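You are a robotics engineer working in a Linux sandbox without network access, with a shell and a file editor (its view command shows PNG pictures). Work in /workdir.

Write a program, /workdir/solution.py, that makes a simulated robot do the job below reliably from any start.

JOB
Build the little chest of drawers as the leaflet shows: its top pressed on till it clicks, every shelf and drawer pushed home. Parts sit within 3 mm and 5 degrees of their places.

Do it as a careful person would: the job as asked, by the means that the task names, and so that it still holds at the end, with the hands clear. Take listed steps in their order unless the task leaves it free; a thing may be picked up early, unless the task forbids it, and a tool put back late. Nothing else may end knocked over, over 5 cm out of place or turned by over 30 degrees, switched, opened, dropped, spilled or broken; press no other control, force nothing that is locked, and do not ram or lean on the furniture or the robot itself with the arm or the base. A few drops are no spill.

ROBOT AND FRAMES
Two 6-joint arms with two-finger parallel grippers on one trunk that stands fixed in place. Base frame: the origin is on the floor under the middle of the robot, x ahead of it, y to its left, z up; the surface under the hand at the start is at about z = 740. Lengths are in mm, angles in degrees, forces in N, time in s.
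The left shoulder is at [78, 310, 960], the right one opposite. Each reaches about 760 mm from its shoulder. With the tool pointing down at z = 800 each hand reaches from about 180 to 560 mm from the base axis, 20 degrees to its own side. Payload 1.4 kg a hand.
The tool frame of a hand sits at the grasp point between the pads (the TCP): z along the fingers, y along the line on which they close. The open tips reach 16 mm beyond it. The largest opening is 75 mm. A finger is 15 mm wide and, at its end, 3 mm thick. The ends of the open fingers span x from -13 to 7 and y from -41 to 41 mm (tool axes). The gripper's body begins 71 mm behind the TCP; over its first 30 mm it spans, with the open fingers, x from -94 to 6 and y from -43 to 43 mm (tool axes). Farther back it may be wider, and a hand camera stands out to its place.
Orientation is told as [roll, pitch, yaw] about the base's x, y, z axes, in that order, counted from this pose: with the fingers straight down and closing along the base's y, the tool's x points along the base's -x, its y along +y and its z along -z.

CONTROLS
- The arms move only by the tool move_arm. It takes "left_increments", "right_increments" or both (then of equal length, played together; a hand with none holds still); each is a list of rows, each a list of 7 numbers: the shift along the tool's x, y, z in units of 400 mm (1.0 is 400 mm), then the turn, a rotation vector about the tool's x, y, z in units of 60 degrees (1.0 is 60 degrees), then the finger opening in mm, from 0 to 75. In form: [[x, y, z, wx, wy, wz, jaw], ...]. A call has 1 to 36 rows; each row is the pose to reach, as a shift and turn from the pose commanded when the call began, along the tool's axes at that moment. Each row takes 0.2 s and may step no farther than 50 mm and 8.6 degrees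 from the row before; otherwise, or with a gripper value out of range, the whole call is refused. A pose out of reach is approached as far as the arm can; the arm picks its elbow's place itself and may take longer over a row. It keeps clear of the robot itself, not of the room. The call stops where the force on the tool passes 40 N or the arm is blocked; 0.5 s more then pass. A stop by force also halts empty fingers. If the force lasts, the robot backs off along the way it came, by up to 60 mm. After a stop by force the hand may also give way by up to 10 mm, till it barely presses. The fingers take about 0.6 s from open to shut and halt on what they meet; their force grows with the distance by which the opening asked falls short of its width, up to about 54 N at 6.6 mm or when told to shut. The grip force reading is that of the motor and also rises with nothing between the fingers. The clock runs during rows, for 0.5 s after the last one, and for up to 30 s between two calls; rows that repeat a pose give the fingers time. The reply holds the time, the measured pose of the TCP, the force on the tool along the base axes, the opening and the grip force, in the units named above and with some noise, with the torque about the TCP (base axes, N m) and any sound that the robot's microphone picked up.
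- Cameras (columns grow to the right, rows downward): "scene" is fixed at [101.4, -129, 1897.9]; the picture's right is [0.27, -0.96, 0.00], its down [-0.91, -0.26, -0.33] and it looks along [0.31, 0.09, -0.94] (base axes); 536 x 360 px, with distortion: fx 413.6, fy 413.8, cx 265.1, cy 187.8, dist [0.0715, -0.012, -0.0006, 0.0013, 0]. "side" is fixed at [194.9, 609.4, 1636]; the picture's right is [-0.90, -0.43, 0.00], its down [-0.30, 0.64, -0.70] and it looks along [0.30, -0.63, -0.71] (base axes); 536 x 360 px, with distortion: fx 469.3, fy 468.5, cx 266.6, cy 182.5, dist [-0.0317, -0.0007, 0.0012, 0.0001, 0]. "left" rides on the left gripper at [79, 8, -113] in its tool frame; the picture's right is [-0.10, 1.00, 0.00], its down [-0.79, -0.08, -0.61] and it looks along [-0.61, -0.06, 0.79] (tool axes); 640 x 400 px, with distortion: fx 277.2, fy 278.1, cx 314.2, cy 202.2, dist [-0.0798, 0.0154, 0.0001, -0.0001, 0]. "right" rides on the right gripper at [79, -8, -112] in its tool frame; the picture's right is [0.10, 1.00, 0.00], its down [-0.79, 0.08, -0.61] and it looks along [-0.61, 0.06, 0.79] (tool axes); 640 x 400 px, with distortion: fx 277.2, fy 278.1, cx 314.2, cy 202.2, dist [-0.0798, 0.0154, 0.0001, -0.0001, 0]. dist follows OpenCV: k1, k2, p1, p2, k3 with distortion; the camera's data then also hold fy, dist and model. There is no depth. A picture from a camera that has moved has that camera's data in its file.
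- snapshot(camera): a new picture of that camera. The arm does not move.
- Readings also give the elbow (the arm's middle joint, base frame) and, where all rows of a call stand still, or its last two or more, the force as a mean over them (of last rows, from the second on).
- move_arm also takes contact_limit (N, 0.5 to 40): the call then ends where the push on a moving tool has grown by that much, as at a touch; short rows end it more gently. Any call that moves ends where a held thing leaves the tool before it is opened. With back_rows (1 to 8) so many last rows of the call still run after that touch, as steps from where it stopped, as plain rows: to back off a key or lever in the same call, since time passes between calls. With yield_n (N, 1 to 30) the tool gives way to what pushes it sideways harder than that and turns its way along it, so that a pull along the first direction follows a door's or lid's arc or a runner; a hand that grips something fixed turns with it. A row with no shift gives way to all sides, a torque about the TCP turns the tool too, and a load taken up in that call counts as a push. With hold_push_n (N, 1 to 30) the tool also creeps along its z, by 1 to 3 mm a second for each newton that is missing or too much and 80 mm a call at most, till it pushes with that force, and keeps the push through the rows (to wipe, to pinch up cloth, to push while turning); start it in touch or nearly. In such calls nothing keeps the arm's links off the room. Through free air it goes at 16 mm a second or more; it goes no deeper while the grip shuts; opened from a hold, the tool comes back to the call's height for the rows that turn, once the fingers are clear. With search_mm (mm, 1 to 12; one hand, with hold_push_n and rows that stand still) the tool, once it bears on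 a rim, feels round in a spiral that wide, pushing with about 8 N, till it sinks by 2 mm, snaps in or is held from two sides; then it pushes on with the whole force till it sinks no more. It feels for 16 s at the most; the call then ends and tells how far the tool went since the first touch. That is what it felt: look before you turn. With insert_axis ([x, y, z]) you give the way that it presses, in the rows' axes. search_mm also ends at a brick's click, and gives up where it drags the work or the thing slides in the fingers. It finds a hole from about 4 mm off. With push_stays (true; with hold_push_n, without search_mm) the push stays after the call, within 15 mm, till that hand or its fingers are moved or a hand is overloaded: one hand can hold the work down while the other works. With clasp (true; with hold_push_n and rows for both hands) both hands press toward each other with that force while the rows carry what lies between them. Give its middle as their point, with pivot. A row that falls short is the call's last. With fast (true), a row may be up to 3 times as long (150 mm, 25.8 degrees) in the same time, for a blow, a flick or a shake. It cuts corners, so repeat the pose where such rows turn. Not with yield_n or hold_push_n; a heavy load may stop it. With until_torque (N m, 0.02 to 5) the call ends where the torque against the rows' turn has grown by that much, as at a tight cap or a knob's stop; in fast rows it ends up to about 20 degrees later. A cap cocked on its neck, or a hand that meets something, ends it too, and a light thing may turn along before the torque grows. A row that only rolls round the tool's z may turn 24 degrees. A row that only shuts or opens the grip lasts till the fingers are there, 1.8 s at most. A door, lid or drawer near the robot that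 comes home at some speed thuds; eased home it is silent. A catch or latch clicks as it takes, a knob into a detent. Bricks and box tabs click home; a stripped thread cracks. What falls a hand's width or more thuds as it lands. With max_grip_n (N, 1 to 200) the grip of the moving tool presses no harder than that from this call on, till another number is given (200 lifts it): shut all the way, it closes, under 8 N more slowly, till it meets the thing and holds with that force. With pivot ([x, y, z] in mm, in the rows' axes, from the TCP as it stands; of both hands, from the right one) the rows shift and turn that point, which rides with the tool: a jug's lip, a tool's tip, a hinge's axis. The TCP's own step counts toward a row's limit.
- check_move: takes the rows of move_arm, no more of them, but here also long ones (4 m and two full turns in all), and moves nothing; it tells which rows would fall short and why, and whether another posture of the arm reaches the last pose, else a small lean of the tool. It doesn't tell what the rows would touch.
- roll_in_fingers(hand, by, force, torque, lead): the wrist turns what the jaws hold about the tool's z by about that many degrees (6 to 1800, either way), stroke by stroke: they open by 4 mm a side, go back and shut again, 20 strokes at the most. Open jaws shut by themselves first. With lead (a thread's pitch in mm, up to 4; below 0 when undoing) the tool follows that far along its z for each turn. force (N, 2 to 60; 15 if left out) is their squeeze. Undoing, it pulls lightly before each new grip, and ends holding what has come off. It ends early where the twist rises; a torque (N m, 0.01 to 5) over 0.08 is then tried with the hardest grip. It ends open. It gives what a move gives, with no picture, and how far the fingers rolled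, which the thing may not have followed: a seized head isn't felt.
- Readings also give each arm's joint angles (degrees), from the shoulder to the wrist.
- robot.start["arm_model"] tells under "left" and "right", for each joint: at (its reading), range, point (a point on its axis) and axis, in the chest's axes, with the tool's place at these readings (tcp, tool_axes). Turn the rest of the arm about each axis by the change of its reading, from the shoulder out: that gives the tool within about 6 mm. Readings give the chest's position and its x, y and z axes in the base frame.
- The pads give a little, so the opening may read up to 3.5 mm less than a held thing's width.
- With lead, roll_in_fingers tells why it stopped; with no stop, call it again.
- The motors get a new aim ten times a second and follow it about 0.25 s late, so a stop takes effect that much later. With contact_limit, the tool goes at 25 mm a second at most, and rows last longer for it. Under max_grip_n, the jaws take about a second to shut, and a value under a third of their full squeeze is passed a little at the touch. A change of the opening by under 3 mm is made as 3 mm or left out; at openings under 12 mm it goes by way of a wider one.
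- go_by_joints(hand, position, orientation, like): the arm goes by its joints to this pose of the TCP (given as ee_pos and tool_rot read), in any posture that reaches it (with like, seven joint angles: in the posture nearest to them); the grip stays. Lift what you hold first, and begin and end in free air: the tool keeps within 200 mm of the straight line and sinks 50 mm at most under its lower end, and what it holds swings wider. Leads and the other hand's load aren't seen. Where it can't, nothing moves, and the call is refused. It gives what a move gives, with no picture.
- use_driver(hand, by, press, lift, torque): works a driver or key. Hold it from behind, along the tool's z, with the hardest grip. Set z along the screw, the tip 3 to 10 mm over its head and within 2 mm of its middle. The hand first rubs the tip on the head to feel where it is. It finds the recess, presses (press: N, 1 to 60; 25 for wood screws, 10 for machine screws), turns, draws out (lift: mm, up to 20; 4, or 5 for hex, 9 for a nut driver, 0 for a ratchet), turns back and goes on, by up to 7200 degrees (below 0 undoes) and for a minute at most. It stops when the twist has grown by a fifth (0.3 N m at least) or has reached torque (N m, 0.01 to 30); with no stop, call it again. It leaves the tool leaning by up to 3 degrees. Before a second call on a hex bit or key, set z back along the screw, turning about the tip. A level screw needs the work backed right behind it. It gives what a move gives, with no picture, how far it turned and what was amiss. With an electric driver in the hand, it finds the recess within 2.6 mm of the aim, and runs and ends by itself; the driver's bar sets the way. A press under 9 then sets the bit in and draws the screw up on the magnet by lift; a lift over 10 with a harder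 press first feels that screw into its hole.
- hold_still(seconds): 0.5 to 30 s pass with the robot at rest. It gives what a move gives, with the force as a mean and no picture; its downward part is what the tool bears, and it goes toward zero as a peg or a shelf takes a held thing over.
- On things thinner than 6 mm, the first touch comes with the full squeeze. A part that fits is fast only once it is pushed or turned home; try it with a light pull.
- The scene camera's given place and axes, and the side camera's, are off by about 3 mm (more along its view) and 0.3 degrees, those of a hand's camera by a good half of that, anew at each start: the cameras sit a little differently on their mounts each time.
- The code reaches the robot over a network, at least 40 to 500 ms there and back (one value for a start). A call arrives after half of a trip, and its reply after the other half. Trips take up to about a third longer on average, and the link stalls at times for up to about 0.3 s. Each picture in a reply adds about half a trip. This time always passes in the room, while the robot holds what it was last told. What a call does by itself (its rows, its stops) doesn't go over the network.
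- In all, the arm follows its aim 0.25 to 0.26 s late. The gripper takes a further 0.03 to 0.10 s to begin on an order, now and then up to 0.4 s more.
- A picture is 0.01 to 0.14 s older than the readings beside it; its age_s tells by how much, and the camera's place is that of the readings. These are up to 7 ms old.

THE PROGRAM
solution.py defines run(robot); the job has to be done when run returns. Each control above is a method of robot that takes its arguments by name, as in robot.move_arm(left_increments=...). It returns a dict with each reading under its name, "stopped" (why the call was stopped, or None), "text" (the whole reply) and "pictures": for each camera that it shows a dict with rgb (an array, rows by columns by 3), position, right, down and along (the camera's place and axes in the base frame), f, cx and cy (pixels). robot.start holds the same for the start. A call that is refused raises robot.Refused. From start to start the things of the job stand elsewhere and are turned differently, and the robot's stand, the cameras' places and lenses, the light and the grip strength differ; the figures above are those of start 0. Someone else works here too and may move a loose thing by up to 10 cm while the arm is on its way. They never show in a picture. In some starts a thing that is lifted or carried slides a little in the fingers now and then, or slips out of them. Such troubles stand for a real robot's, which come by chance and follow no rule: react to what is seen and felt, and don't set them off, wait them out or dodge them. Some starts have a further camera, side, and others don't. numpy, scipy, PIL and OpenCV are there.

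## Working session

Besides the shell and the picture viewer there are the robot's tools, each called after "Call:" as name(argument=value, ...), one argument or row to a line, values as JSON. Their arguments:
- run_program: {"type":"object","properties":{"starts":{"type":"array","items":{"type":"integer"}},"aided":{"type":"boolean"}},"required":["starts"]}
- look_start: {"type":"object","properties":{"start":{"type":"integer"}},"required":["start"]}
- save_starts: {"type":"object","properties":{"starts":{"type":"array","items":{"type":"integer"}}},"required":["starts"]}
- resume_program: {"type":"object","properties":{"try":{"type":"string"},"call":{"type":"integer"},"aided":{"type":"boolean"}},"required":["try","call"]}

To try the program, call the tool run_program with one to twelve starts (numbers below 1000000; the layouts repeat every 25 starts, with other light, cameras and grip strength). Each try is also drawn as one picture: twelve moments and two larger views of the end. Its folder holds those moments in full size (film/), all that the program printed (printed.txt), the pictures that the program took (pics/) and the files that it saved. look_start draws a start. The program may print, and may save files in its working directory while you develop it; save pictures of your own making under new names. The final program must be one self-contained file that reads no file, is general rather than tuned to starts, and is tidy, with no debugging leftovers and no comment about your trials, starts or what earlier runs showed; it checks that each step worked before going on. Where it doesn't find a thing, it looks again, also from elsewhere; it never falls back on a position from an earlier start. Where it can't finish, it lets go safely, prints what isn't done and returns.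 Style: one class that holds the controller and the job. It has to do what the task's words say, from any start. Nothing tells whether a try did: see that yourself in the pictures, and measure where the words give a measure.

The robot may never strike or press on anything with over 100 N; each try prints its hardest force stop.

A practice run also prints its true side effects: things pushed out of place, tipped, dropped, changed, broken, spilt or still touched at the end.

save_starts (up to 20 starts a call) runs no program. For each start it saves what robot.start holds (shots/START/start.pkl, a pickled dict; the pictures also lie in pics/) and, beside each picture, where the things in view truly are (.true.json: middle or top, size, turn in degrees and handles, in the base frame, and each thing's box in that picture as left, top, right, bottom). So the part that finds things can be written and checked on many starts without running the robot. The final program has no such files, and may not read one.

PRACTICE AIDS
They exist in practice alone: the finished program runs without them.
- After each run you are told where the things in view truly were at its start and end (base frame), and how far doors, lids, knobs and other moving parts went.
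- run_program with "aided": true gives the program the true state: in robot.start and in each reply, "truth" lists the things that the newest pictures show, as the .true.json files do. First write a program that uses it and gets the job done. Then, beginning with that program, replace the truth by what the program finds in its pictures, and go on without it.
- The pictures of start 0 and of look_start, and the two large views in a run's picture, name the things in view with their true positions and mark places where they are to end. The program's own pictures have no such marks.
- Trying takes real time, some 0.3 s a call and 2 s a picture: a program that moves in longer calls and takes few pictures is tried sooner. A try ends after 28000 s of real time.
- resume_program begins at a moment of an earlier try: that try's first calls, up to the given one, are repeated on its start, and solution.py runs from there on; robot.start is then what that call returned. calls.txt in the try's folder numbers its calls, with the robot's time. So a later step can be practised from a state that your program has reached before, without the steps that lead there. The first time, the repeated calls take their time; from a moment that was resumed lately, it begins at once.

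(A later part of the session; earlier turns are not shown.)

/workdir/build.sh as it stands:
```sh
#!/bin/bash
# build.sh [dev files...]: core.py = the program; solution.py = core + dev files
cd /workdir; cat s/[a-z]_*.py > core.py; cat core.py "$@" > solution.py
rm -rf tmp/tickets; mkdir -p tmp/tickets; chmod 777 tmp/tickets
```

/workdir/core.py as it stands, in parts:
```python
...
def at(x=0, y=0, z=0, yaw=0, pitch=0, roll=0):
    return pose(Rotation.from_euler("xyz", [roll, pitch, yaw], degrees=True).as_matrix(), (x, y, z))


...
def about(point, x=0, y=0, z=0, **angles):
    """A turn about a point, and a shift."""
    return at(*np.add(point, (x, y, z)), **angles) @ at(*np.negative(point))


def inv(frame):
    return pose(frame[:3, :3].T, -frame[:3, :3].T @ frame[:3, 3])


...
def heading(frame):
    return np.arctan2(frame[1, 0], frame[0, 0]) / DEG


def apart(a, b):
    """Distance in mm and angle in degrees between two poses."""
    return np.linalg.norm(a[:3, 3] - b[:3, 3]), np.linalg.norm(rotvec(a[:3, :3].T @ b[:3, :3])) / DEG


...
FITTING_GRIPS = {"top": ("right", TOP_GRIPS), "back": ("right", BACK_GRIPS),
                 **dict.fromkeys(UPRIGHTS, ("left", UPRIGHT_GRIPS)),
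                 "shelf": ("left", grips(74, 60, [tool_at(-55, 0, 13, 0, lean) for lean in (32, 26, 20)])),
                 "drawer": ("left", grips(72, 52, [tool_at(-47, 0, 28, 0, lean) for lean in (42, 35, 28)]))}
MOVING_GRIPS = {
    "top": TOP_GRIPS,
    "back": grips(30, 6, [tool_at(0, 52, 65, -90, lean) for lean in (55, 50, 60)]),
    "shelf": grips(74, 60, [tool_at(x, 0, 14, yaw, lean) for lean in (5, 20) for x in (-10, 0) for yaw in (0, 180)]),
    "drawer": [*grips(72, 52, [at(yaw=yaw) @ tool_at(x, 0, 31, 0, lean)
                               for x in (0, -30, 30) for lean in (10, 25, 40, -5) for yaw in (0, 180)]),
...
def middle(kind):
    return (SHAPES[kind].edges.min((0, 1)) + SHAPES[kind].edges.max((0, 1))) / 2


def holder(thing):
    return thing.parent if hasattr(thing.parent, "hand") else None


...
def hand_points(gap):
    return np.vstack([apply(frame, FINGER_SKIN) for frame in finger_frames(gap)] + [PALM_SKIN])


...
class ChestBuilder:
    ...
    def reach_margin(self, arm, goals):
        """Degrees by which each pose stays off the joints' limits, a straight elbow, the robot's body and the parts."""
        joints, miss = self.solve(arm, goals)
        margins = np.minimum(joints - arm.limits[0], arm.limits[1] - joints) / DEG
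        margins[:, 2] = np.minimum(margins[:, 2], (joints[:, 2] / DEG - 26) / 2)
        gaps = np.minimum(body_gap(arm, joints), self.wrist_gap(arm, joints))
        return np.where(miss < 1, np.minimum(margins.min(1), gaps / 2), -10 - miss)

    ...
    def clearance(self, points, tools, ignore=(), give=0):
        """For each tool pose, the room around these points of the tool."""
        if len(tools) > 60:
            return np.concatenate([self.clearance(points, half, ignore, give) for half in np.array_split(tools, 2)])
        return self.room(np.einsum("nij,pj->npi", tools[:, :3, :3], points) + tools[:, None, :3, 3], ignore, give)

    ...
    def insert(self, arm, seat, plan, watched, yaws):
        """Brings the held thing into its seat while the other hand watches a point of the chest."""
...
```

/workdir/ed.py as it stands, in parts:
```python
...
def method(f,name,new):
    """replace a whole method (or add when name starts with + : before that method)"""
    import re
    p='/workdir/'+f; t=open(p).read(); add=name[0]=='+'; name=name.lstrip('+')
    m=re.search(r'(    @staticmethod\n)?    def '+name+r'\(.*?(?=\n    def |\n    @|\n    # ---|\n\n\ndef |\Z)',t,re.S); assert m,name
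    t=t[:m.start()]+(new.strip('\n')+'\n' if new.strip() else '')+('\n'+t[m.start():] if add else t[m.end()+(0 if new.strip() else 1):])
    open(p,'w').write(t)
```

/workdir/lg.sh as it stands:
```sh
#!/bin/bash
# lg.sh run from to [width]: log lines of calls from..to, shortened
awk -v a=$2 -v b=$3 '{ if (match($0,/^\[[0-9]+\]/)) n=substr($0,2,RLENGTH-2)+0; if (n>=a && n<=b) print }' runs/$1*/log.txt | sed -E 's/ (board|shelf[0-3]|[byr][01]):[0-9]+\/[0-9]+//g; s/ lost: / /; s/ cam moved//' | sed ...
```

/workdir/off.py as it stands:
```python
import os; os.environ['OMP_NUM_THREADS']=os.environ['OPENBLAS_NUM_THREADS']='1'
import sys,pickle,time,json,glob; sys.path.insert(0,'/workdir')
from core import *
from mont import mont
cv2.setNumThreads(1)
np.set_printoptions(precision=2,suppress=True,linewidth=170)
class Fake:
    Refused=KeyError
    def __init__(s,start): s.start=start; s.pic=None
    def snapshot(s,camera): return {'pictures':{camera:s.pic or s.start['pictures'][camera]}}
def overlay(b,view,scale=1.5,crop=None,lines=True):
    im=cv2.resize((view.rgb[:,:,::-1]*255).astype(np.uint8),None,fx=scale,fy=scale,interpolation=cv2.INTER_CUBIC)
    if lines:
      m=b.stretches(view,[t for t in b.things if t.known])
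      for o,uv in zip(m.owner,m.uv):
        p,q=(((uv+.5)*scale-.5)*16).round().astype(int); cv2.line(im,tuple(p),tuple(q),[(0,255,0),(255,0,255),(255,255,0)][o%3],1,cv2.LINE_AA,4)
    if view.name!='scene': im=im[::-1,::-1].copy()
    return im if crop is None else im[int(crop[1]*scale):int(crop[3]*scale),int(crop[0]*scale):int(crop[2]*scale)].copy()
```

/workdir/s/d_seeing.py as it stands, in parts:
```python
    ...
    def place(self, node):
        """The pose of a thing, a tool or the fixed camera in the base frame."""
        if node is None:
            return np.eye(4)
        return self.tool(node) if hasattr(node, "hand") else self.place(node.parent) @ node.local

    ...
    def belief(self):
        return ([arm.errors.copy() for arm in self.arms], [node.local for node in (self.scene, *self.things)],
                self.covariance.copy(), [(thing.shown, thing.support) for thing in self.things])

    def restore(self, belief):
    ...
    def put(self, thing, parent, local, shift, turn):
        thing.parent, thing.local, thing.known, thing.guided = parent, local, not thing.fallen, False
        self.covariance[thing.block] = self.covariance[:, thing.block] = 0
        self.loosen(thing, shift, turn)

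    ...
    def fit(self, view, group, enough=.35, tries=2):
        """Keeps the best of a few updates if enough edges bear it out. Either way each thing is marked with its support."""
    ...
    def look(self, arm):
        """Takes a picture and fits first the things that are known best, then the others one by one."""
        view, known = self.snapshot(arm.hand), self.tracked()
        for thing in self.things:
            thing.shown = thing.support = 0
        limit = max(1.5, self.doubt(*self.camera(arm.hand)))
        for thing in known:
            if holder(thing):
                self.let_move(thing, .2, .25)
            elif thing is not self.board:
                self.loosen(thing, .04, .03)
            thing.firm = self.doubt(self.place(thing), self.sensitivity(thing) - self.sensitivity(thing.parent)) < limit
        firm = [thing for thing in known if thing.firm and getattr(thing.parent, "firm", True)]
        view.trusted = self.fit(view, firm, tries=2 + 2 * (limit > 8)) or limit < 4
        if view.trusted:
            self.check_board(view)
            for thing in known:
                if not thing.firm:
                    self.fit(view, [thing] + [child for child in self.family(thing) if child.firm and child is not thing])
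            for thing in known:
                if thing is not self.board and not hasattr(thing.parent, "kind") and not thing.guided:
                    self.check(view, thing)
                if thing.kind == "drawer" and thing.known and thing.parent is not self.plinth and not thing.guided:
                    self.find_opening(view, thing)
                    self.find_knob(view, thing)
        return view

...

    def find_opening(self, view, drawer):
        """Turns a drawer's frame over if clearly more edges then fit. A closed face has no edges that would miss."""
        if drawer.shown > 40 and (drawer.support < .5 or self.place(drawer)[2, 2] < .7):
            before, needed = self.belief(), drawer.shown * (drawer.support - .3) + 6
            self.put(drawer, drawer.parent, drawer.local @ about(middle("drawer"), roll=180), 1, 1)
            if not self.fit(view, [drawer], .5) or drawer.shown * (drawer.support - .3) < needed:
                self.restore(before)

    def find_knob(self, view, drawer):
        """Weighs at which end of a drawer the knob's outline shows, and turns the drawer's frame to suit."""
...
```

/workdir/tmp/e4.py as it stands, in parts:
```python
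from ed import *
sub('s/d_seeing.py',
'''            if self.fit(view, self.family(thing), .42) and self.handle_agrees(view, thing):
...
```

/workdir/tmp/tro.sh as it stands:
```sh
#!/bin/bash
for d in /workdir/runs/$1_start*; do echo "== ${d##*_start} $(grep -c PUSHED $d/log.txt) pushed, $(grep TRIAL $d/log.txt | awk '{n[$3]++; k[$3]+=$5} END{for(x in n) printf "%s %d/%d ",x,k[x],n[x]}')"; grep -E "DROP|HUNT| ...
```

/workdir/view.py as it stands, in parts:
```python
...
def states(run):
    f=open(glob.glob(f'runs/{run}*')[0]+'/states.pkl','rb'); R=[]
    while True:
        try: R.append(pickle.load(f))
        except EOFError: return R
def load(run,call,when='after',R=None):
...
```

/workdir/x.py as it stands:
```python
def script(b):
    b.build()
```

Call:
run_program(
  starts=[2096,2091,2076,2067,2070,2072,2073,2074,2093,2078],
  aided=true,
)

```text
start 2096: the program ran to its end; ended at 1683 s after 815 calls; force stops 0; side effects: none; picture: runs/030_start2096/film.png
truly, at the start (base frame, mm): chest side middle [506.0, 278.0, 833.0], turned -90.0 degrees; chest divider middle [500.0, 234.0, 833.0], turned -90.0 degrees; chest side middle [506.0, 190.0, 833.0], turned -90.0 degrees; chest back panel middle [500.0, 317.0, 820.0], turned 0.0 degrees; chest shelf middle [325.0, 300.0, 761.0], turned -90.0 degrees; chest shelf middle [325.0, 214.0, 761.0], turned -90.0 degrees; chest shelf middle [325.0, 128.0, 761.0], turned -90.0 degrees; chest shelf middle [325.0, 42.0, 761.0], turned -90.0 degrees; blue screw drawer middle [267.0, -489.0, 768.0], turned 158.0 degrees; blue screw drawer middle [492.0, -260.0, 768.0], turned -90.0 degrees; yellow screw drawer middle [300.0, -264.0, 768.0], turned -176.0 degrees; yellow screw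 drawer middle [511.0, -458.0, 768.0], turned -95.0 degrees; red screw drawer middle [493.0, -345.0, 768.0], turned -90.0 degrees; red screw drawer middle [376.0, -441.0, 768.0], turned 3.0 degrees; chest top middle [495.0, 77.0, 771.0], turned 0.0 degrees; hinge box middle [310.0, -735.0, 748.0], turned -6.0 degrees
truly, at the end (base frame, mm): chest side middle [539.0, -59.0, 835.0], turned -134.0 degrees; chest divider middle [489.0, -102.0, 835.0], turned -134.0 degrees; chest side middle [447.0, -153.0, 835.0], turned -134.0 degrees; chest back panel middle [533.0, -146.0, 838.0], turned -134.0 degrees; chest shelf middle [513.0, -80.0, 861.0], turned -134.0 degrees; chest shelf middle [467.0, -126.0, 861.0], turned -135.0 degrees; chest shelf middle [513.0, -79.0, 815.0], turned -134.0 degrees; chest shelf middle [467.0, -126.0, 815.0], turned -135.0 degrees; blue screw drawer middle [508.0, -74.0, 792.0], turned -134.0 degrees; blue screw drawer middle [461.0, -122.0, 792.0], turned -134.0 degrees; yellow screw drawer middle [508.0, -74.0, 837.0], turned -134.0 degrees; yellow screw drawer middle [461.0, -122.0, 837.0], turned -134.0 degrees; red screw drawer middle [461.0, -122.0, 883.0], turned -134.0 degrees; red screw drawer middle [509.0, -74.0, 883.0], turned -134.0 degrees; chest top middle [489.0, -102.0, 926.0], turned 46.0 degrees; hinge box middle [310.0, -735.0, 748.0], turned -6.0 degrees

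start 2091: the program ran to its end; ended at 1805 s after 837 calls; force stops 0; side effects: none; picture: runs/030_start2091/film.png
truly, at the start (base frame, mm): chest side middle [556.0, 228.0, 833.0], turned -90.0 degrees; chest divider middle [550.0, 184.0, 833.0], turned -90.0 degrees; chest side middle [556.0, 140.0, 833.0], turned -90.0 degrees; chest back panel middle [550.0, 267.0, 820.0], turned 0.0 degrees; chest shelf middle [375.0, 250.0, 761.0], turned -90.0 degrees; chest shelf middle [375.0, 164.0, 761.0], turned -90.0 degrees; chest shelf middle [375.0, 78.0, 761.0], turned -90.0 degrees; chest shelf middle [375.0, -8.0, 761.0], turned -90.0 degrees; blue screw drawer middle [332.0, -493.0, 768.0], turned -69.0 degrees; blue screw drawer middle [542.0, -310.0, 768.0], turned -90.0 degrees; yellow screw drawer middle [336.0, -170.0, 768.0], turned -114.0 degrees; yellow screw drawer middle [564.0, -546.0, 768.0], turned 167.0 degrees; red screw drawer middle [543.0, -395.0, 768.0], turned -90.0 degrees; red screw drawer middle [395.0, -323.0, 768.0], turned 57.0 degrees; chest top middle [545.0, 27.0, 771.0], turned 0.0 degrees; chest parts board middle [465.0, -150.0, 755.0], turned -90.0 degrees
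truly, at the end (base frame, mm): chest side middle [585.0, -110.0, 835.0], turned -138.0 degrees; chest divider middle [533.0, -150.0, 835.0], turned -138.0 degrees; chest side middle [488.0, -199.0, 835.0], turned -138.0 degrees; chest back panel middle [575.0, -196.0, 838.0], turned -138.0 degrees; chest shelf middle [558.0, -129.0, 861.0], turned -137.0 degrees; chest shelf middle [509.0, -173.0, 861.0], turned -138.0 degrees; chest shelf middle [557.0, -129.0, 815.0], turned -138.0 degrees; chest shelf middle [509.0, -173.0, 815.0], turned -138.0 degrees; blue screw drawer middle [553.0, -123.0, 792.0], turned -138.0 degrees; blue screw drawer middle [505.0, -168.0, 792.0], turned -138.0 degrees; yellow screw drawer middle [553.0, -123.0, 837.0], turned -138.0 degrees; yellow screw drawer middle [505.0, -168.0, 837.0], turned -138.0 degrees; red screw drawer middle [553.0, -123.0, 883.0], turned -138.0 degrees; red screw drawer middle [505.0, -168.0, 883.0], turned -138.0 degrees; chest top middle [532.0, -150.0, 926.0], turned 43.0 degrees

start 2076: the program ran to its end; ended at 1347 s after 611 calls; force stops 0; side effects: none; picture: runs/030_start2076/film.png
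truly, at the start (base frame, mm): chest side middle [556.0, 278.0, 833.0], turned -90.0 degrees; chest divider middle [550.0, 234.0, 833.0], turned -90.0 degrees; chest side middle [556.0, 190.0, 833.0], turned -90.0 degrees; chest back panel middle [550.0, 317.0, 820.0], turned 0.0 degrees; chest shelf middle [375.0, 300.0, 761.0], turned -90.0 degrees; chest shelf middle [375.0, 214.0, 761.0], turned -90.0 degrees; chest shelf middle [375.0, 128.0, 761.0], turned -90.0 degrees; chest shelf middle [375.0, 42.0, 761.0], turned -90.0 degrees; blue screw drawer middle [304.0, -359.0, 768.0], turned 165.0 degrees; blue screw drawer middle [542.0, -260.0, 768.0], turned -90.0 degrees; yellow screw drawer middle [373.0, -141.0, 768.0], turned -104.0 degrees; yellow screw drawer middle [523.0, -501.0, 768.0], turned 157.0 degrees; red screw drawer middle [568.0, -357.0, 768.0], turned -75.0 degrees; red screw drawer middle [407.0, -281.0, 768.0], turned 175.0 degrees; chest top middle [545.0, 77.0, 771.0], turned 0.0 degrees; chest parts board middle [465.0, -100.0, 755.0], turned -90.0 degrees
truly, at the end (base frame, mm): chest side middle [581.0, -6.0, 835.0], turned -133.0 degrees; chest divider middle [532.0, -50.0, 835.0], turned -133.0 degrees; chest side middle [491.0, -103.0, 835.0], turned -133.0 degrees; chest back panel middle [578.0, -93.0, 838.0], turned -133.0 degrees; chest shelf middle [555.0, -27.0, 861.0], turned -133.0 degrees; chest shelf middle [510.0, -75.0, 861.0], turned -133.0 degrees; chest shelf middle [555.0, -27.0, 815.0], turned -133.0 degrees; chest shelf middle [510.0, -76.0, 815.0], turned -133.0 degrees; blue screw drawer middle [550.0, -22.0, 792.0], turned -133.0 degrees; blue screw drawer middle [506.0, -71.0, 792.0], turned -133.0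 degrees; yellow screw drawer middle [372.0, 108.0, 777.0], turned -125.0 degrees; yellow screw drawer middle [523.0, -501.0, 768.0], turned 157.0 degrees; red screw drawer middle [568.0, -357.0, 768.0], turned -75.0 degrees; red screw drawer middle [407.0, -281.0, 768.0], turned 175.0 degrees; chest top middle [532.0, -51.0, 926.0], turned 48.0 degrees; hinge box middle [360.0, -735.0, 748.0], turned -6.0 degrees
Not done: slide a yellow drawer in, and all that follows.

start 2067: the program ran to its end; ended at 1738 s after 828 calls; force stops 0; side effects: none; picture: runs/030_start2067/film.png
truly, at the start (base frame, mm): chest side middle [556.0, 178.0, 833.0], turned -90.0 degrees; chest divider middle [550.0, 134.0, 833.0], turned -90.0 degrees; chest side middle [556.0, 90.0, 833.0], turned -90.0 degrees; chest back panel middle [550.0, 217.0, 820.0], turned 0.0 degrees; chest shelf middle [375.0, 200.0, 761.0], turned -90.0 degrees; chest shelf middle [375.0, 114.0, 761.0], turned -90.0 degrees; chest shelf middle [375.0, 28.0, 761.0], turned -90.0 degrees; chest shelf middle [375.0, -58.0, 761.0], turned -90.0 degrees; blue screw drawer middle [570.0, -529.0, 768.0], turned -94.0 degrees; blue screw drawer middle [520.0, -403.0, 768.0], turned -31.0 degrees; yellow screw drawer middle [373.0, -190.0, 768.0], turned 39.0 degrees; yellow screw drawer middle [389.0, -619.0, 768.0], turned 76.0 degrees; red screw drawer middle [374.0, -364.0, 768.0], turned 93.0 degrees; red screw drawer middle [383.0, -445.0, 768.0], turned -90.0 degrees; chest top middle [545.0, -23.0, 771.0], turned 0.0 degrees; hinge box middle [360.0, -835.0, 748.0], turned -6.0 degrees
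truly, at the end (base frame, mm): chest side middle [591.0, -118.0, 835.0], turned -136.0 degrees; chest divider middle [539.0, -159.0, 835.0], turned -136.0 degrees; chest side middle [496.0, -209.0, 835.0], turned -136.0 degrees; chest back panel middle [583.0, -204.0, 838.0], turned -136.0 degrees; chest shelf middle [564.0, -137.0, 861.0], turned -136.0 degrees; chest shelf middle [516.0, -182.0, 861.0], turned -137.0 degrees; chest shelf middle [563.0, -137.0, 815.0], turned -136.0 degrees; chest shelf middle [516.0, -182.0, 815.0], turned -136.0 degrees; blue screw drawer middle [559.0, -131.0, 792.0], turned -136.0 degrees; blue screw drawer middle [511.0, -178.0, 792.0], turned -136.0 degrees; yellow screw drawer middle [559.0, -132.0, 837.0], turned -136.0 degrees; yellow screw drawer middle [511.0, -178.0, 837.0], turned -136.0 degrees; red screw drawer middle [560.0, -132.0, 883.0], turned -136.0 degrees; red screw drawer middle [511.0, -178.0, 883.0], turned -136.0 degrees; chest top middle [539.0, -159.0, 926.0], turned 44.0 degrees

start 2070: the program ran to its end; ended at 635 s after 267 calls; force stops 0; side effects: none; picture: runs/030_start2070/film.png
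truly, at the start (base frame, mm): chest side middle [556.0, 178.0, 833.0], turned -90.0 degrees; chest divider middle [550.0, 134.0, 833.0], turned -90.0 degrees; chest side middle [556.0, 90.0, 833.0], turned -90.0 degrees; chest back panel middle [550.0, 217.0, 820.0], turned 0.0 degrees; chest shelf middle [375.0, 200.0, 761.0], turned -90.0 degrees; chest shelf middle [375.0, 114.0, 761.0], turned -90.0 degrees; chest shelf middle [375.0, 28.0, 761.0], turned -90.0 degrees; chest shelf middle [375.0, -58.0, 761.0], turned -90.0 degrees; blue screw drawer middle [384.0, -563.0, 768.0], turned -23.0 degrees; blue screw drawer middle [350.0, -291.0, 768.0], turned -159.0 degrees; yellow screw drawer middle [349.0, -150.0, 768.0], turned 103.0 degrees; yellow screw drawer middle [560.0, -579.0, 768.0], turned 73.0 degrees; red screw drawer middle [581.0, -410.0, 768.0], turned -107.0 degrees; red screw drawer middle [383.0, -445.0, 768.0], turned -90.0 degrees; chest top middle [545.0, -23.0, 771.0], turned 0.0 degrees; chest parts board middle [465.0, -200.0, 755.0], turned -90.0 degrees
truly, at the end (base frame, mm): chest side middle [582.0, -118.0, 835.0], turned -139.0 degrees; chest divider middle [528.0, -157.0, 835.0], turned -139.0 degrees; chest side middle [482.0, -205.0, 835.0], turned -139.0 degrees; chest back panel middle [569.0, -204.0, 838.0], turned -139.0 degrees; chest shelf middle [375.0, 200.0, 761.0], turned -90.0 degrees; chest shelf middle [375.0, 114.0, 761.0], turned -90.0 degrees; chest shelf middle [374.0, 28.0, 761.0], turned -90.0 degrees; chest shelf middle [375.0, -58.0, 761.0], turned -90.0 degrees; blue screw drawer middle [384.0, -563.0, 768.0], turned -23.0 degrees; blue screw drawer middle [350.0, -291.0, 768.0], turned -159.0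 degrees; yellow screw drawer middle [349.0, -150.0, 768.0], turned 103.0 degrees; yellow screw drawer middle [560.0, -579.0, 768.0], turned 73.0 degrees; red screw drawer middle [581.0, -410.0, 768.0], turned -107.0 degrees; red screw drawer middle [383.0, -445.0, 768.0], turned -90.0 degrees; chest top middle [528.0, -157.0, 926.0], turned 41.0 degrees
Not done: slide a wood shelf in, and all that follows.

start 2072: the program ran to its end; ended at 309 s after 127 calls; force stops 0; side effects: none; picture: runs/030_start2072/film.png
truly, at the start (base frame, mm): chest side middle [556.0, 178.0, 833.0], turned -90.0 degrees; chest divider middle [550.0, 134.0, 833.0], turned -90.0 degrees; chest side middle [556.0, 90.0, 833.0], turned -90.0 degrees; chest back panel middle [550.0, 217.0, 820.0], turned 0.0 degrees; chest shelf middle [375.0, 200.0, 761.0], turned -90.0 degrees; chest shelf middle [375.0, 114.0, 761.0], turned -90.0 degrees; chest shelf middle [375.0, 28.0, 761.0], turned -90.0 degrees; chest shelf middle [375.0, -58.0, 761.0], turned -90.0 degrees; blue screw drawer middle [331.0, -560.0, 768.0], turned 126.0 degrees; blue screw drawer middle [348.0, -137.0, 768.0], turned 93.0 degrees; yellow screw drawer middle [324.0, -271.0, 768.0], turned 22.0 degrees; yellow screw drawer middle [535.0, -620.0, 768.0], turned 156.0 degrees; red screw drawer middle [565.0, -479.0, 768.0], turned 109.0 degrees; red screw drawer middle [383.0, -445.0, 768.0], turned -90.0 degrees; chest top middle [545.0, -23.0, 771.0], turned 0.0 degrees; chest parts board middle [465.0, -200.0, 755.0], turned -90.0 degrees
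truly, at the end (base frame, mm): chest side middle [556.0, 178.0, 833.0], turned -90.0 degrees; chest divider middle [550.0, 134.0, 833.0], turned -90.0 degrees; chest side middle [556.0, 90.0, 833.0], turned -90.0 degrees; chest back panel middle [550.0, 217.0, 820.0], turned 0.0 degrees; chest shelf middle [375.0, 200.0, 761.0], turned -90.0 degrees; chest shelf middle [375.0, 114.0, 761.0], turned -90.0 degrees; chest shelf middle [375.0, 28.0, 761.0], turned -90.0 degrees; chest shelf middle [375.0, -58.0, 761.0], turned -90.0 degrees; blue screw drawer middle [331.0, -560.0, 768.0], turned 126.0 degrees; blue screw drawer middle [348.0, -137.0, 768.0], turned 93.0 degrees; yellow screw drawer middle [324.0, -271.0, 768.0], turned 22.0 degrees; yellow screw drawer middle [535.0, -620.0, 768.0], turned 156.0 degrees; red screw drawer middle [565.0, -479.0, 768.0], turned 109.0 degrees; red screw drawer middle [382.0, -445.0, 768.0], turned -90.0 degrees; chest top middle [376.0, 28.0, 786.0], turned 1.0 degrees
Not done: stand the right side, and all that follows.

start 2073: the program ran to its end; ended at 1791 s after 812 calls; force stops 0; side effects: none; picture: runs/030_start2073/film.png
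truly, at the start (base frame, mm): chest side middle [556.0, 178.0, 833.0], turned -90.0 degrees; chest divider middle [550.0, 134.0, 833.0], turned -90.0 degrees; chest side middle [556.0, 90.0, 833.0], turned -90.0 degrees; chest back panel middle [550.0, 217.0, 820.0], turned 0.0 degrees; chest shelf middle [375.0, 200.0, 761.0], turned -90.0 degrees; chest shelf middle [375.0, 114.0, 761.0], turned -90.0 degrees; chest shelf middle [375.0, 28.0, 761.0], turned -90.0 degrees; chest shelf middle [375.0, -58.0, 761.0], turned -90.0 degrees; blue screw drawer middle [383.0, -530.0, 768.0], turned -90.0 degrees; blue screw drawer middle [542.0, -360.0, 768.0], turned -90.0 degrees; yellow screw drawer middle [313.0, -180.0, 768.0], turned -5.0 degrees; yellow screw drawer middle [564.0, -526.0, 768.0], turned -91.0 degrees; red screw drawer middle [458.0, -607.0, 768.0], turned 86.0 degrees; red screw drawer middle [379.0, -425.0, 768.0], turned 44.0 degrees; chest top middle [545.0, -23.0, 771.0], turned 0.0 degrees; chest parts board middle [465.0, -200.0, 755.0], turned -90.0 degrees
truly, at the end (base frame, mm): chest side middle [587.0, -116.0, 835.0], turned -136.0 degrees; chest divider middle [536.0, -158.0, 835.0], turned -136.0 degrees; chest side middle [493.0, -208.0, 835.0], turned -136.0 degrees; chest back panel middle [579.0, -203.0, 838.0], turned -136.0 degrees; chest shelf middle [560.0, -135.0, 861.0], turned -136.0 degrees; chest shelf middle [514.0, -182.0, 861.0], turned -136.0 degrees; chest shelf middle [560.0, -136.0, 815.0], turned -136.0 degrees; chest shelf middle [513.0, -181.0, 815.0], turned -136.0 degrees; blue screw drawer middle [508.0, -177.0, 792.0], turned -136.0 degrees; blue screw drawer middle [556.0, -130.0, 792.0], turned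 -136.0 degrees; yellow screw drawer middle [556.0, -130.0, 837.0], turned -136.0 degrees; yellow screw drawer middle [508.0, -177.0, 837.0], turned -136.0 degrees; red screw drawer middle [556.0, -131.0, 883.0], turned -136.0 degrees; red screw drawer middle [508.0, -177.0, 883.0], turned -136.0 degrees; chest top middle [536.0, -158.0, 926.0], turned 44.0 degrees

start 2074: the program ran to its end; ended at 1268 s after 518 calls; force stops 0; side effects: none; picture: runs/030_start2074/film.png
truly, at the start (base frame, mm): chest side middle [556.0, 228.0, 833.0], turned -90.0 degrees; chest divider middle [550.0, 184.0, 833.0], turned -90.0 degrees; chest side middle [556.0, 140.0, 833.0], turned -90.0 degrees; chest back panel middle [550.0, 267.0, 820.0], turned 0.0 degrees; chest shelf middle [375.0, 250.0, 761.0], turned -90.0 degrees; chest shelf middle [375.0, 164.0, 761.0], turned -90.0 degrees; chest shelf middle [375.0, 78.0, 761.0], turned -90.0 degrees; chest shelf middle [375.0, -8.0, 761.0], turned -90.0 degrees; blue screw drawer middle [351.0, -516.0, 768.0], turned 78.0 degrees; blue screw drawer middle [392.0, -157.0, 768.0], turned -171.0 degrees; yellow screw drawer middle [369.0, -295.0, 768.0], turned 90.0 degrees; yellow screw drawer middle [518.0, -516.0, 768.0], turned -161.0 degrees; red screw drawer middle [543.0, -395.0, 768.0], turned -90.0 degrees; red screw drawer middle [383.0, -395.0, 768.0], turned -90.0 degrees; chest top middle [545.0, 27.0, 771.0], turned 0.0 degrees; chest parts board middle [465.0, -150.0, 755.0], turned -90.0 degrees
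truly, at the end (base frame, mm): chest side middle [594.0, -82.0, 835.0], turned -140.0 degrees; chest divider middle [540.0, -119.0, 835.0], turned -140.0 degrees; chest side middle [494.0, -167.0, 835.0], turned -140.0 degrees; chest back panel middle [581.0, -167.0, 838.0], turned -140.0 degrees; chest shelf middle [567.0, -99.0, 861.0], turned -140.0 degrees; chest shelf middle [515.0, -142.0, 861.0], turned -140.0 degrees; chest shelf middle [566.0, -99.0, 815.0], turned -140.0 degrees; chest shelf middle [515.0, -141.0, 815.0], turned -140.0 degrees; blue screw drawer middle [351.0, -516.0, 768.0], turned 78.0 degrees; blue screw drawer middle [369.0, 59.0, 777.0], turned -125.0 degrees; yellow screw drawer middle [369.0, -295.0, 768.0], turned 90.0 degrees; yellow screw drawer middle [518.0, -516.0, 768.0], turned -161.0 degrees; red screw drawer middle [543.0, -395.0, 768.0], turned -90.0 degrees; red screw drawer middle [383.0, -395.0, 768.0], turned -90.0 degrees; chest top middle [540.0, -120.0, 926.0], turned 40.0 degrees
Not done: slide a blue drawer in, and all that follows.

start 2093: the program ran to its end; ended at 1878 s after 905 calls; force stops 0; side effects: none; picture: runs/030_start2093/film.png
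truly, at the start (base frame, mm): chest side middle [506.0, 328.0, 833.0], turned -90.0 degrees; chest divider middle [500.0, 284.0, 833.0], turned -90.0 degrees; chest side middle [506.0, 240.0, 833.0], turned -90.0 degrees; chest back panel middle [500.0, 367.0, 820.0], turned 0.0 degrees; chest shelf middle [325.0, 350.0, 761.0], turned -90.0 degrees; chest shelf middle [325.0, 264.0, 761.0], turned -90.0 degrees; chest shelf middle [325.0, 178.0, 761.0], turned -90.0 degrees; chest shelf middle [325.0, 92.0, 761.0], turned -90.0 degrees; blue screw drawer middle [341.0, -430.0, 768.0], turned 9.0 degrees; blue screw drawer middle [493.0, -210.0, 768.0], turned -90.0 degrees; yellow screw drawer middle [278.0, -188.0, 768.0], turned 146.0 degrees; yellow screw drawer middle [538.0, -417.0, 768.0], turned 17.0 degrees; red screw drawer middle [493.0, -295.0, 768.0], turned -90.0 degrees; red screw drawer middle [238.0, -366.0, 766.0], turned -4.0 degrees; chest top middle [495.0, 127.0, 771.0], turned 0.0 degrees; chest plinth middle [480.0, -60.0, 761.0], turned -90.0 degrees
truly, at the end (base frame, mm): chest side middle [547.0, -23.0, 835.0], turned -132.0 degrees; chest divider middle [498.0, -68.0, 835.0], turned -132.0 degrees; chest side middle [458.0, -120.0, 835.0], turned -132.0 degrees; chest back panel middle [544.0, -109.0, 838.0], turned -132.0 degrees; chest shelf middle [521.0, -44.0, 861.0], turned -132.0 degrees; chest shelf middle [477.0, -93.0, 861.0], turned -132.0 degrees; chest shelf middle [521.0, -44.0, 815.0], turned -132.0 degrees; chest shelf middle [476.0, -93.0, 815.0], turned -132.0 degrees; blue screw drawer middle [516.0, -39.0, 792.0], turned -132.0 degrees; blue screw drawer middle [471.0, -88.0, 792.0], turned -132.0 degrees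; yellow screw drawer middle [516.0, -39.0, 837.0], turned -132.0 degrees; yellow screw drawer middle [472.0, -88.0, 837.0], turned -132.0 degrees; red screw drawer middle [516.0, -39.0, 883.0], turned -132.0 degrees; red screw drawer middle [472.0, -88.0, 883.0], turned -132.0 degrees; chest top middle [498.0, -67.0, 926.0], turned 48.0 degrees; hinge box middle [310.0, -685.0, 748.0], turned -6.0 degrees

start 2078: the program ran to its end; ended at 1936 s after 772 calls; force stops 0; side effects: none; picture: runs/030_start2078/film.png
truly, at the start (base frame, mm): chest side middle [556.0, 278.0, 833.0], turned -90.0 degrees; chest divider middle [550.0, 234.0, 833.0], turned -90.0 degrees; chest side middle [556.0, 190.0, 833.0], turned -90.0 degrees; chest back panel middle [550.0, 317.0, 820.0], turned 0.0 degrees; chest shelf middle [375.0, 300.0, 761.0], turned -90.0 degrees; chest shelf middle [375.0, 214.0, 761.0], turned -90.0 degrees; chest shelf middle [375.0, 128.0, 761.0], turned -90.0 degrees; chest shelf middle [375.0, 42.0, 761.0], turned -90.0 degrees; blue screw drawer middle [383.0, -430.0, 768.0], turned -90.0 degrees; blue screw drawer middle [590.0, -281.0, 768.0], turned 108.0 degrees; yellow screw drawer middle [349.0, -501.0, 768.0], turned 91.0 degrees; yellow screw drawer middle [514.0, -478.0, 768.0], turned 174.0 degrees; red screw drawer middle [343.0, -217.0, 768.0], turned 179.0 degrees; red screw drawer middle [629.0, -458.0, 768.0], turned -87.0 degrees; chest top middle [545.0, 77.0, 771.0], turned 0.0 degrees; hinge box middle [360.0, -735.0, 748.0], turned -6.0 degrees
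truly, at the end (base frame, mm): chest side middle [591.0, -20.0, 835.0], turned -136.0 degrees; chest divider middle [539.0, -61.0, 835.0], turned -136.0 degrees; chest side middle [496.0, -111.0, 835.0], turned -136.0 degrees; chest back panel middle [583.0, -106.0, 838.0], turned -136.0 degrees; chest shelf middle [564.0, -39.0, 861.0], turned -136.0 degrees; chest shelf middle [516.0, -85.0, 861.0], turned -136.0 degrees; chest shelf middle [563.0, -39.0, 815.0], turned -136.0 degrees; chest shelf middle [516.0, -85.0, 815.0], turned -137.0 degrees; blue screw drawer middle [512.0, -79.0, 792.0], turned -136.0 degrees; blue screw drawer middle [559.0, -34.0, 792.0], turned -136.0 degrees; yellow screw drawer middle [559.0, -34.0, 837.0], turned -136.0 degrees; yellow screw drawer middle [511.0, -80.0, 837.0], turned -136.0 degrees; red screw drawer middle [512.0, -79.0, 883.0], turned -136.0 degrees; red screw drawer middle [559.0, -34.0, 883.0], turned -136.0 degrees; chest top middle [539.0, -61.0, 926.0], turned 44.0 degrees; hinge box middle [360.0, -735.0, 748.0], turned -6.0 degrees
```

```bash
cd /workdir; tmp/tro.sh 030 9 120 | grep -v "SLID\|FORCE"
```

```text
== 2067 10 pushed, Dr 2/2 B 1/1 S 4/4 T 1/1 Dy 2/2 U 3/3 Db 2/2 
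[571] yellow drawer in the drawer has slid in the fingers
[575] yellow drawer in the drawer has slid in the fingers
[640] yellow drawer in the drawer is not where it was
[643] yellow drawer in something holds the left arm up
== 2070 0 pushed, B 1/1 T 1/1 U 3/3 
[218] top on the top slipped
[232] HUNT top 5 [403.0, 95.0, 789.8] -87.25 up [0.1, 0.5, 10.0] 7s
[265] wood shelf in no hand can get at the shelf + + + + + + +
== 2072 0 pushed, 
[71] right side the fingers missed the right side + +
[90] right side the right side is not where it was
[98] right side the fingers missed the right side + + +
== 2073 10 pushed, Dr 2/2 B 1/1 S 4/4 T 1/1 Dy 2/2 U 3/3 Db 2/2 
[542] yellow drawer in the drawer is not where it was
[626] yellow drawer in the drawer slipped
[637] HUNT y1 4 [364.2, -36.3, 776.5] 33.06 up [-0.0, -0.1, 10.0] 7s
== 2074 4 pushed, B 1/1 S 4/4 T 1/1 U 3/3 
[462] blue drawer in the drawer has slid in the fingers + +
[487] blue drawer in the drawer cannot be passed on +
[491] blue drawer in the drawer has slid in the fingers + +
== 2076 6 pushed, B 1/1 S 4/4 T 1/1 U 3/3 Db 2/2 
[547] yellow drawer in the drawer is not where it was
[558] yellow drawer in the drawer has slid in the fingers
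[562] yellow drawer in the drawer has slid in the fingers +
[574] yellow drawer in the drawer is not where it was
[596] yellow drawer in the drawer has slid in the fingers
[597] yellow drawer in the drawer cannot be passed on
[601] yellow drawer in the drawer has slid in the fingers
== 2078 10 pushed, Dr 2/2 B 1/1 S 5/5 T 1/1 Dy 2/2 U 3/3 Db 2/2 
== 2091 10 pushed, Dr 2/2 B 1/1 S 4/4 T 1/1 Dy 2/2 U 3/5 Db 2/2 
== 2093 11 pushed, Dr 2/2 B 1/2 S 4/5 T 1/1 Dy 2/2 U 3/3 Db 2/2 
[59] set the plinth the plinth slipped
[70] HUNT plint 4 [491.4, -58.6, 761.0] 0.67 up [-0.1, -0.0, 10.0] 6s
== 2096 10 pushed, Dr 2/2 B 1/1 S 4/5 T 1/1 Dy 2/2 U 3/3 Db 2/2 
```

```bash
cd /workdir; cat > tmp/flips.py <<'E'
import sys; sys.path.insert(0,'/workdir')
from view import *
# big pose changes of drawers within a look
for run in sys.argv[1:]:
  for d in sorted(glob.glob(f'runs/{run}*')):
    out=[]
    for s in states(os.path.basename(d)):
        if not s['before']: continue
        A,B=(pickle.loads(s[k])['drawers'] for k in ('before','after'))
        for k,(a,b) in enumerate(zip(A,B)):
            if a.known and b.known and apart(a.local,b.local)[1]>30 and s['call']>40:
                R=(inv(a.local)@b.local); out.append('%d%s:%s%d%s%s(%d/%d,k%.1f)'%(s['call'],s['cam'][0],a.colour[0],k%2,'H' if holder(a) else '','K' if R[2,2]>.9 else 'O' if R[0,0]>.9 else 'X',b.shown,100*b.support,a.knob))
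    print(d[-4:],*out[:14])
E
python tmp/flips.py 030; ./lg.sh 030_start2072 62 75 170 | grep -v route;  ./lg.sh 030_start2070 255 266 170 | grep -v route | head
```

```text
2067 368l:y1O(59/67,k3.0) 398l:y1O(90/64,k3.0) 571r:y0HO(43/65,k3.0) 575r:y0HO(49/80,k3.0) 625l:y1O(60/69,k3.0) 640l:y1O(134/76,k3.0)
2070 65r:r0O(39/78,k3.0)
2072
2073 276l:y1O(36/83,k3.0) 280l:y1O(79/79,k3.0) 363l:y1O(48/82,k3.0) 390l:y1O(71/73,k3.0)
2074 269l:y1O(28/85,k3.0) 461l:b0HO(43/79,k3.0) 467r:b0HO(51/88,k3.0) 487r:b0HO(41/76,k3.0) 491r:b0HO(57/79,k3.0) 502l:b0HO(38/69,k3.0) 508r:b0HO(57/86,k3.0)
2076 558r:y0HO(44/79,k3.0) 562r:y0HO(50/81,k3.0) 567r:y0HO(44/76,k3.0) 574r:y0HO(60/85,k3.0) 596r:y0HO(28/82,k3.0) 601r:y0HO(58/81,k3.0)
2078
2091 372l:y1O(47/70,k3.0) 390l:y1O(64/67,k3.0) 461l:r0O(31/71,k3.0) 546r:r0O(58/69,k3.0)
2093 212l:r1K(46/66,k0.3) 467l:r1K(39/60,k0.5)
2096
[63] look r  1.2 0.18 plint:174/85 0.1s
[63] CHECKPOINT s3 real 162 wait 76 cpu 28
[63] STEP stand the right side
[63] grip l right w 12 1 [-46.0, 0.0, 70.0] [0.8, 0.0, -0.6] at [547.6, 53.1, 770.9] 0.14 up [0.0, 0.0, 1.0]
[66] look l  1.4 0.20 plint:77/85 top:11/91 right:116/1 divid:72/51 left:139/44 back:54/51 0.5s
[67] settle l 1 err [-0.5, -1.9, -0.7] [-0.0, 0.1, -0.1]
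[68] look l  1.6 0.17 plint:80/84 top:21/84 right:72/13 divid:76/50 left:115/57 back:54/30 0.5s
[69] settle l 1 err [-0.6, 0.5, 0.3] [-0.1, 0.1, 0.1]
[70] jaw l 0 0.00 43.80
[71] jaw l 32 32.00 0.20
[71] TROUBLE stand the right side the fingers missed the right side
[72] grip l right w 12 1 [-46.0, 0.0, 70.0] [0.8, 0.0, -0.6] at [547.5, 53.1, 770.9] 0.16 up [0.0, 0.0, 1.0]
[74] look l  1.3 0.07 plint:78/88 top:38/79 right:122/25 divid:60/57 left:128/49 back:53/50 0.2s
[75] settle l 1 err [-2.0, -2.1, -1.0] [0.2, 0.2, -0.2]
[259] TEXT ['heard: snap']
[262] jaw r 40 39.60 0.00
[264] look r  0.4 0.11 top:146/74 right:36/25 divid:14/71 left:8/47 0.1s
[265] look l  1.2 0.17 plint:5/39 top:160/69 right:49/54 divid:29/49 left:43/60 back:3/8 0.1s
[265]   support top 0.71
[265]   offset top [0.9, 0.9, 0.9]
[265] CHECKPOINT s8 real 515 wait 379 cpu 73
[265] STEP slide a wood shelf in
[265] TROUBLE slide a wood shelf in no hand can get at the shelf
[265] TROUBLE slide a wood shelf in no hand can get at the shelf
```

```bash
cd /workdir; cat > tmp/e5.py <<'E'
from ed import *
method('s/d_seeing.py','find_opening','''
    def find_opening(self, view, drawer):
        """An overturned drawer fits by its outline either way, so its frame is turned over if clearly more edges then fit."""
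        if drawer.shown > 40 and not drawer.parent and drawer.local[2, 2] < .7:
            before, needed = self.belief(), drawer.shown * (drawer.support - .3) + 6
            self.put(drawer, None, drawer.local @ about(middle("drawer"), roll=180), 1, 1)
            if not self.fit(view, [drawer], .5) or drawer.shown * (drawer.support - .3) < needed:
                self.restore(before)
''')
E
PYTHONPATH=$PYTHONPATH:. python tmp/e5.py; ./build.sh dev.py x.py; cat > tmp/w8.py <<'E'
import sys; sys.path.insert(0,'/workdir')
from view import *
R=states('030_start2072')
for s in R[:22]:
    S=pickle.loads(s['after']); u=S['uprights'][0]; print(s['call'],s['cam'][0],u.local[:3,3].round(1),u.shown,'%.2f'%u.support,end=' | ')
print()
b,v,s=load('030_start2070',265)
for t in b.things: print(t.kind[:5],t.colour,t.known,b.place(t)[:3,3].round(),round(heading(b.place(t))),end=' | ')
t=b.shelves[0]; t=min(b.shelves,key=lambda t:t.local[1,3]); print()
for g in FITTING_GRIPS['shelf'][1]+MOVING_GRIPS['shelf']:
    T=t.local@g.tool; print([ (round(float(b.reach_margin(a,[T])[0]))) for a in b.arms], b.clearance(hand_points(g.opening),np.array([T,at(z=45)@T]),[t],5).round(),end='; ')
E
python tmp/w8.py
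```

```text
5 s [ 85. 290.  22.] 30 0.27 | 7 l [ 85. 290.  22.] 77 0.03 | 9 l [ 85.  290.1  22. ] 53 0.16 | 11 l [ 85.  289.9  22. ] 151 0.10 | 13 l [ 85.  289.9  22. ] 77 0.10 | 15 l [ 85.  289.9  22. ] 25 0.06 | 17 l [ 85.  289.9  22. ] 73 0.05 | 19 l [ 85.  289.9  22. ] 0 0.00 | 22 r [ 85. 290.  22.] 30 0.04 | 24 r [ 85. 290.  22.] 0 0.00 | 26 r [ 85. 290.  22.] 0 0.00 | 28 r [ 85. 290.  22.] 0 0.00 | 30 r [ 85. 290.  22.] 0 0.00 | 32 r [ 85. 290.  22.] 24 0.04 | 34 r [ 85.  290.   22.1] 50 0.07 | 37 l [ 85.  290.   22.1] 101 0.04 | 39 l [ 85.  290.1  22.1] 109 0.08 | 44 l [ 85. 290.  22.] 0 0.00 | 50 l [ 85. 290.  22.] 36 0.01 | 53 r [ 85. 290.  22.] 14 0.03 | 55 r [ 85. 290.  22.] 10 0.19 | 63 r [ 85. 290.  22.] 0 0.00 | 
board brown True [ 465. -191.  749.] 0 | plint wood True [ 529. -148.  749.] -50 | top wood True [ 528. -149.  905.] -50 | right wood True [ 478. -191.  774.] -50 | divid wood True [ 529. -148.  774.] -50 | left  wood True [ 579. -106.  774.] -50 | back None True [ 569. -196.  773.] -50 | shelf wood True [376.  12. 758.] 0 | shelf wood True [376. -48. 758.] 0 | shelf wood True [378. 124. 758.] 0 | shelf wood True [378. 210. 758.] -1 | drawe blue True [ 352. -289.  749.] -69 | drawe blue True [ 384. -547.  748.] 67 | drawe yellow True [ 342. -142.  749.] -167 | drawe yellow True [ 549. -568.  747.] 163 | drawe red True [ 388. -438.  788.] 1 | drawe red True [ 585. -403.  749.] -18 | 
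[0, 9] [-2. 28.]; [3, 12] [-2. 27.]; [7, 16] [-1. 27.]; [4, 20] [-3. 15.]; [-40, -358] [-3. 20.]; [1, 20] [-3.  9.]; [-44, -355] [-3. 18.]; [20, 20] [-2. 19.]; [-62, -340] [-2.  6.]; [17, 20] [-2. 18.]; [-65, -338] [-2. -1.]; 
```

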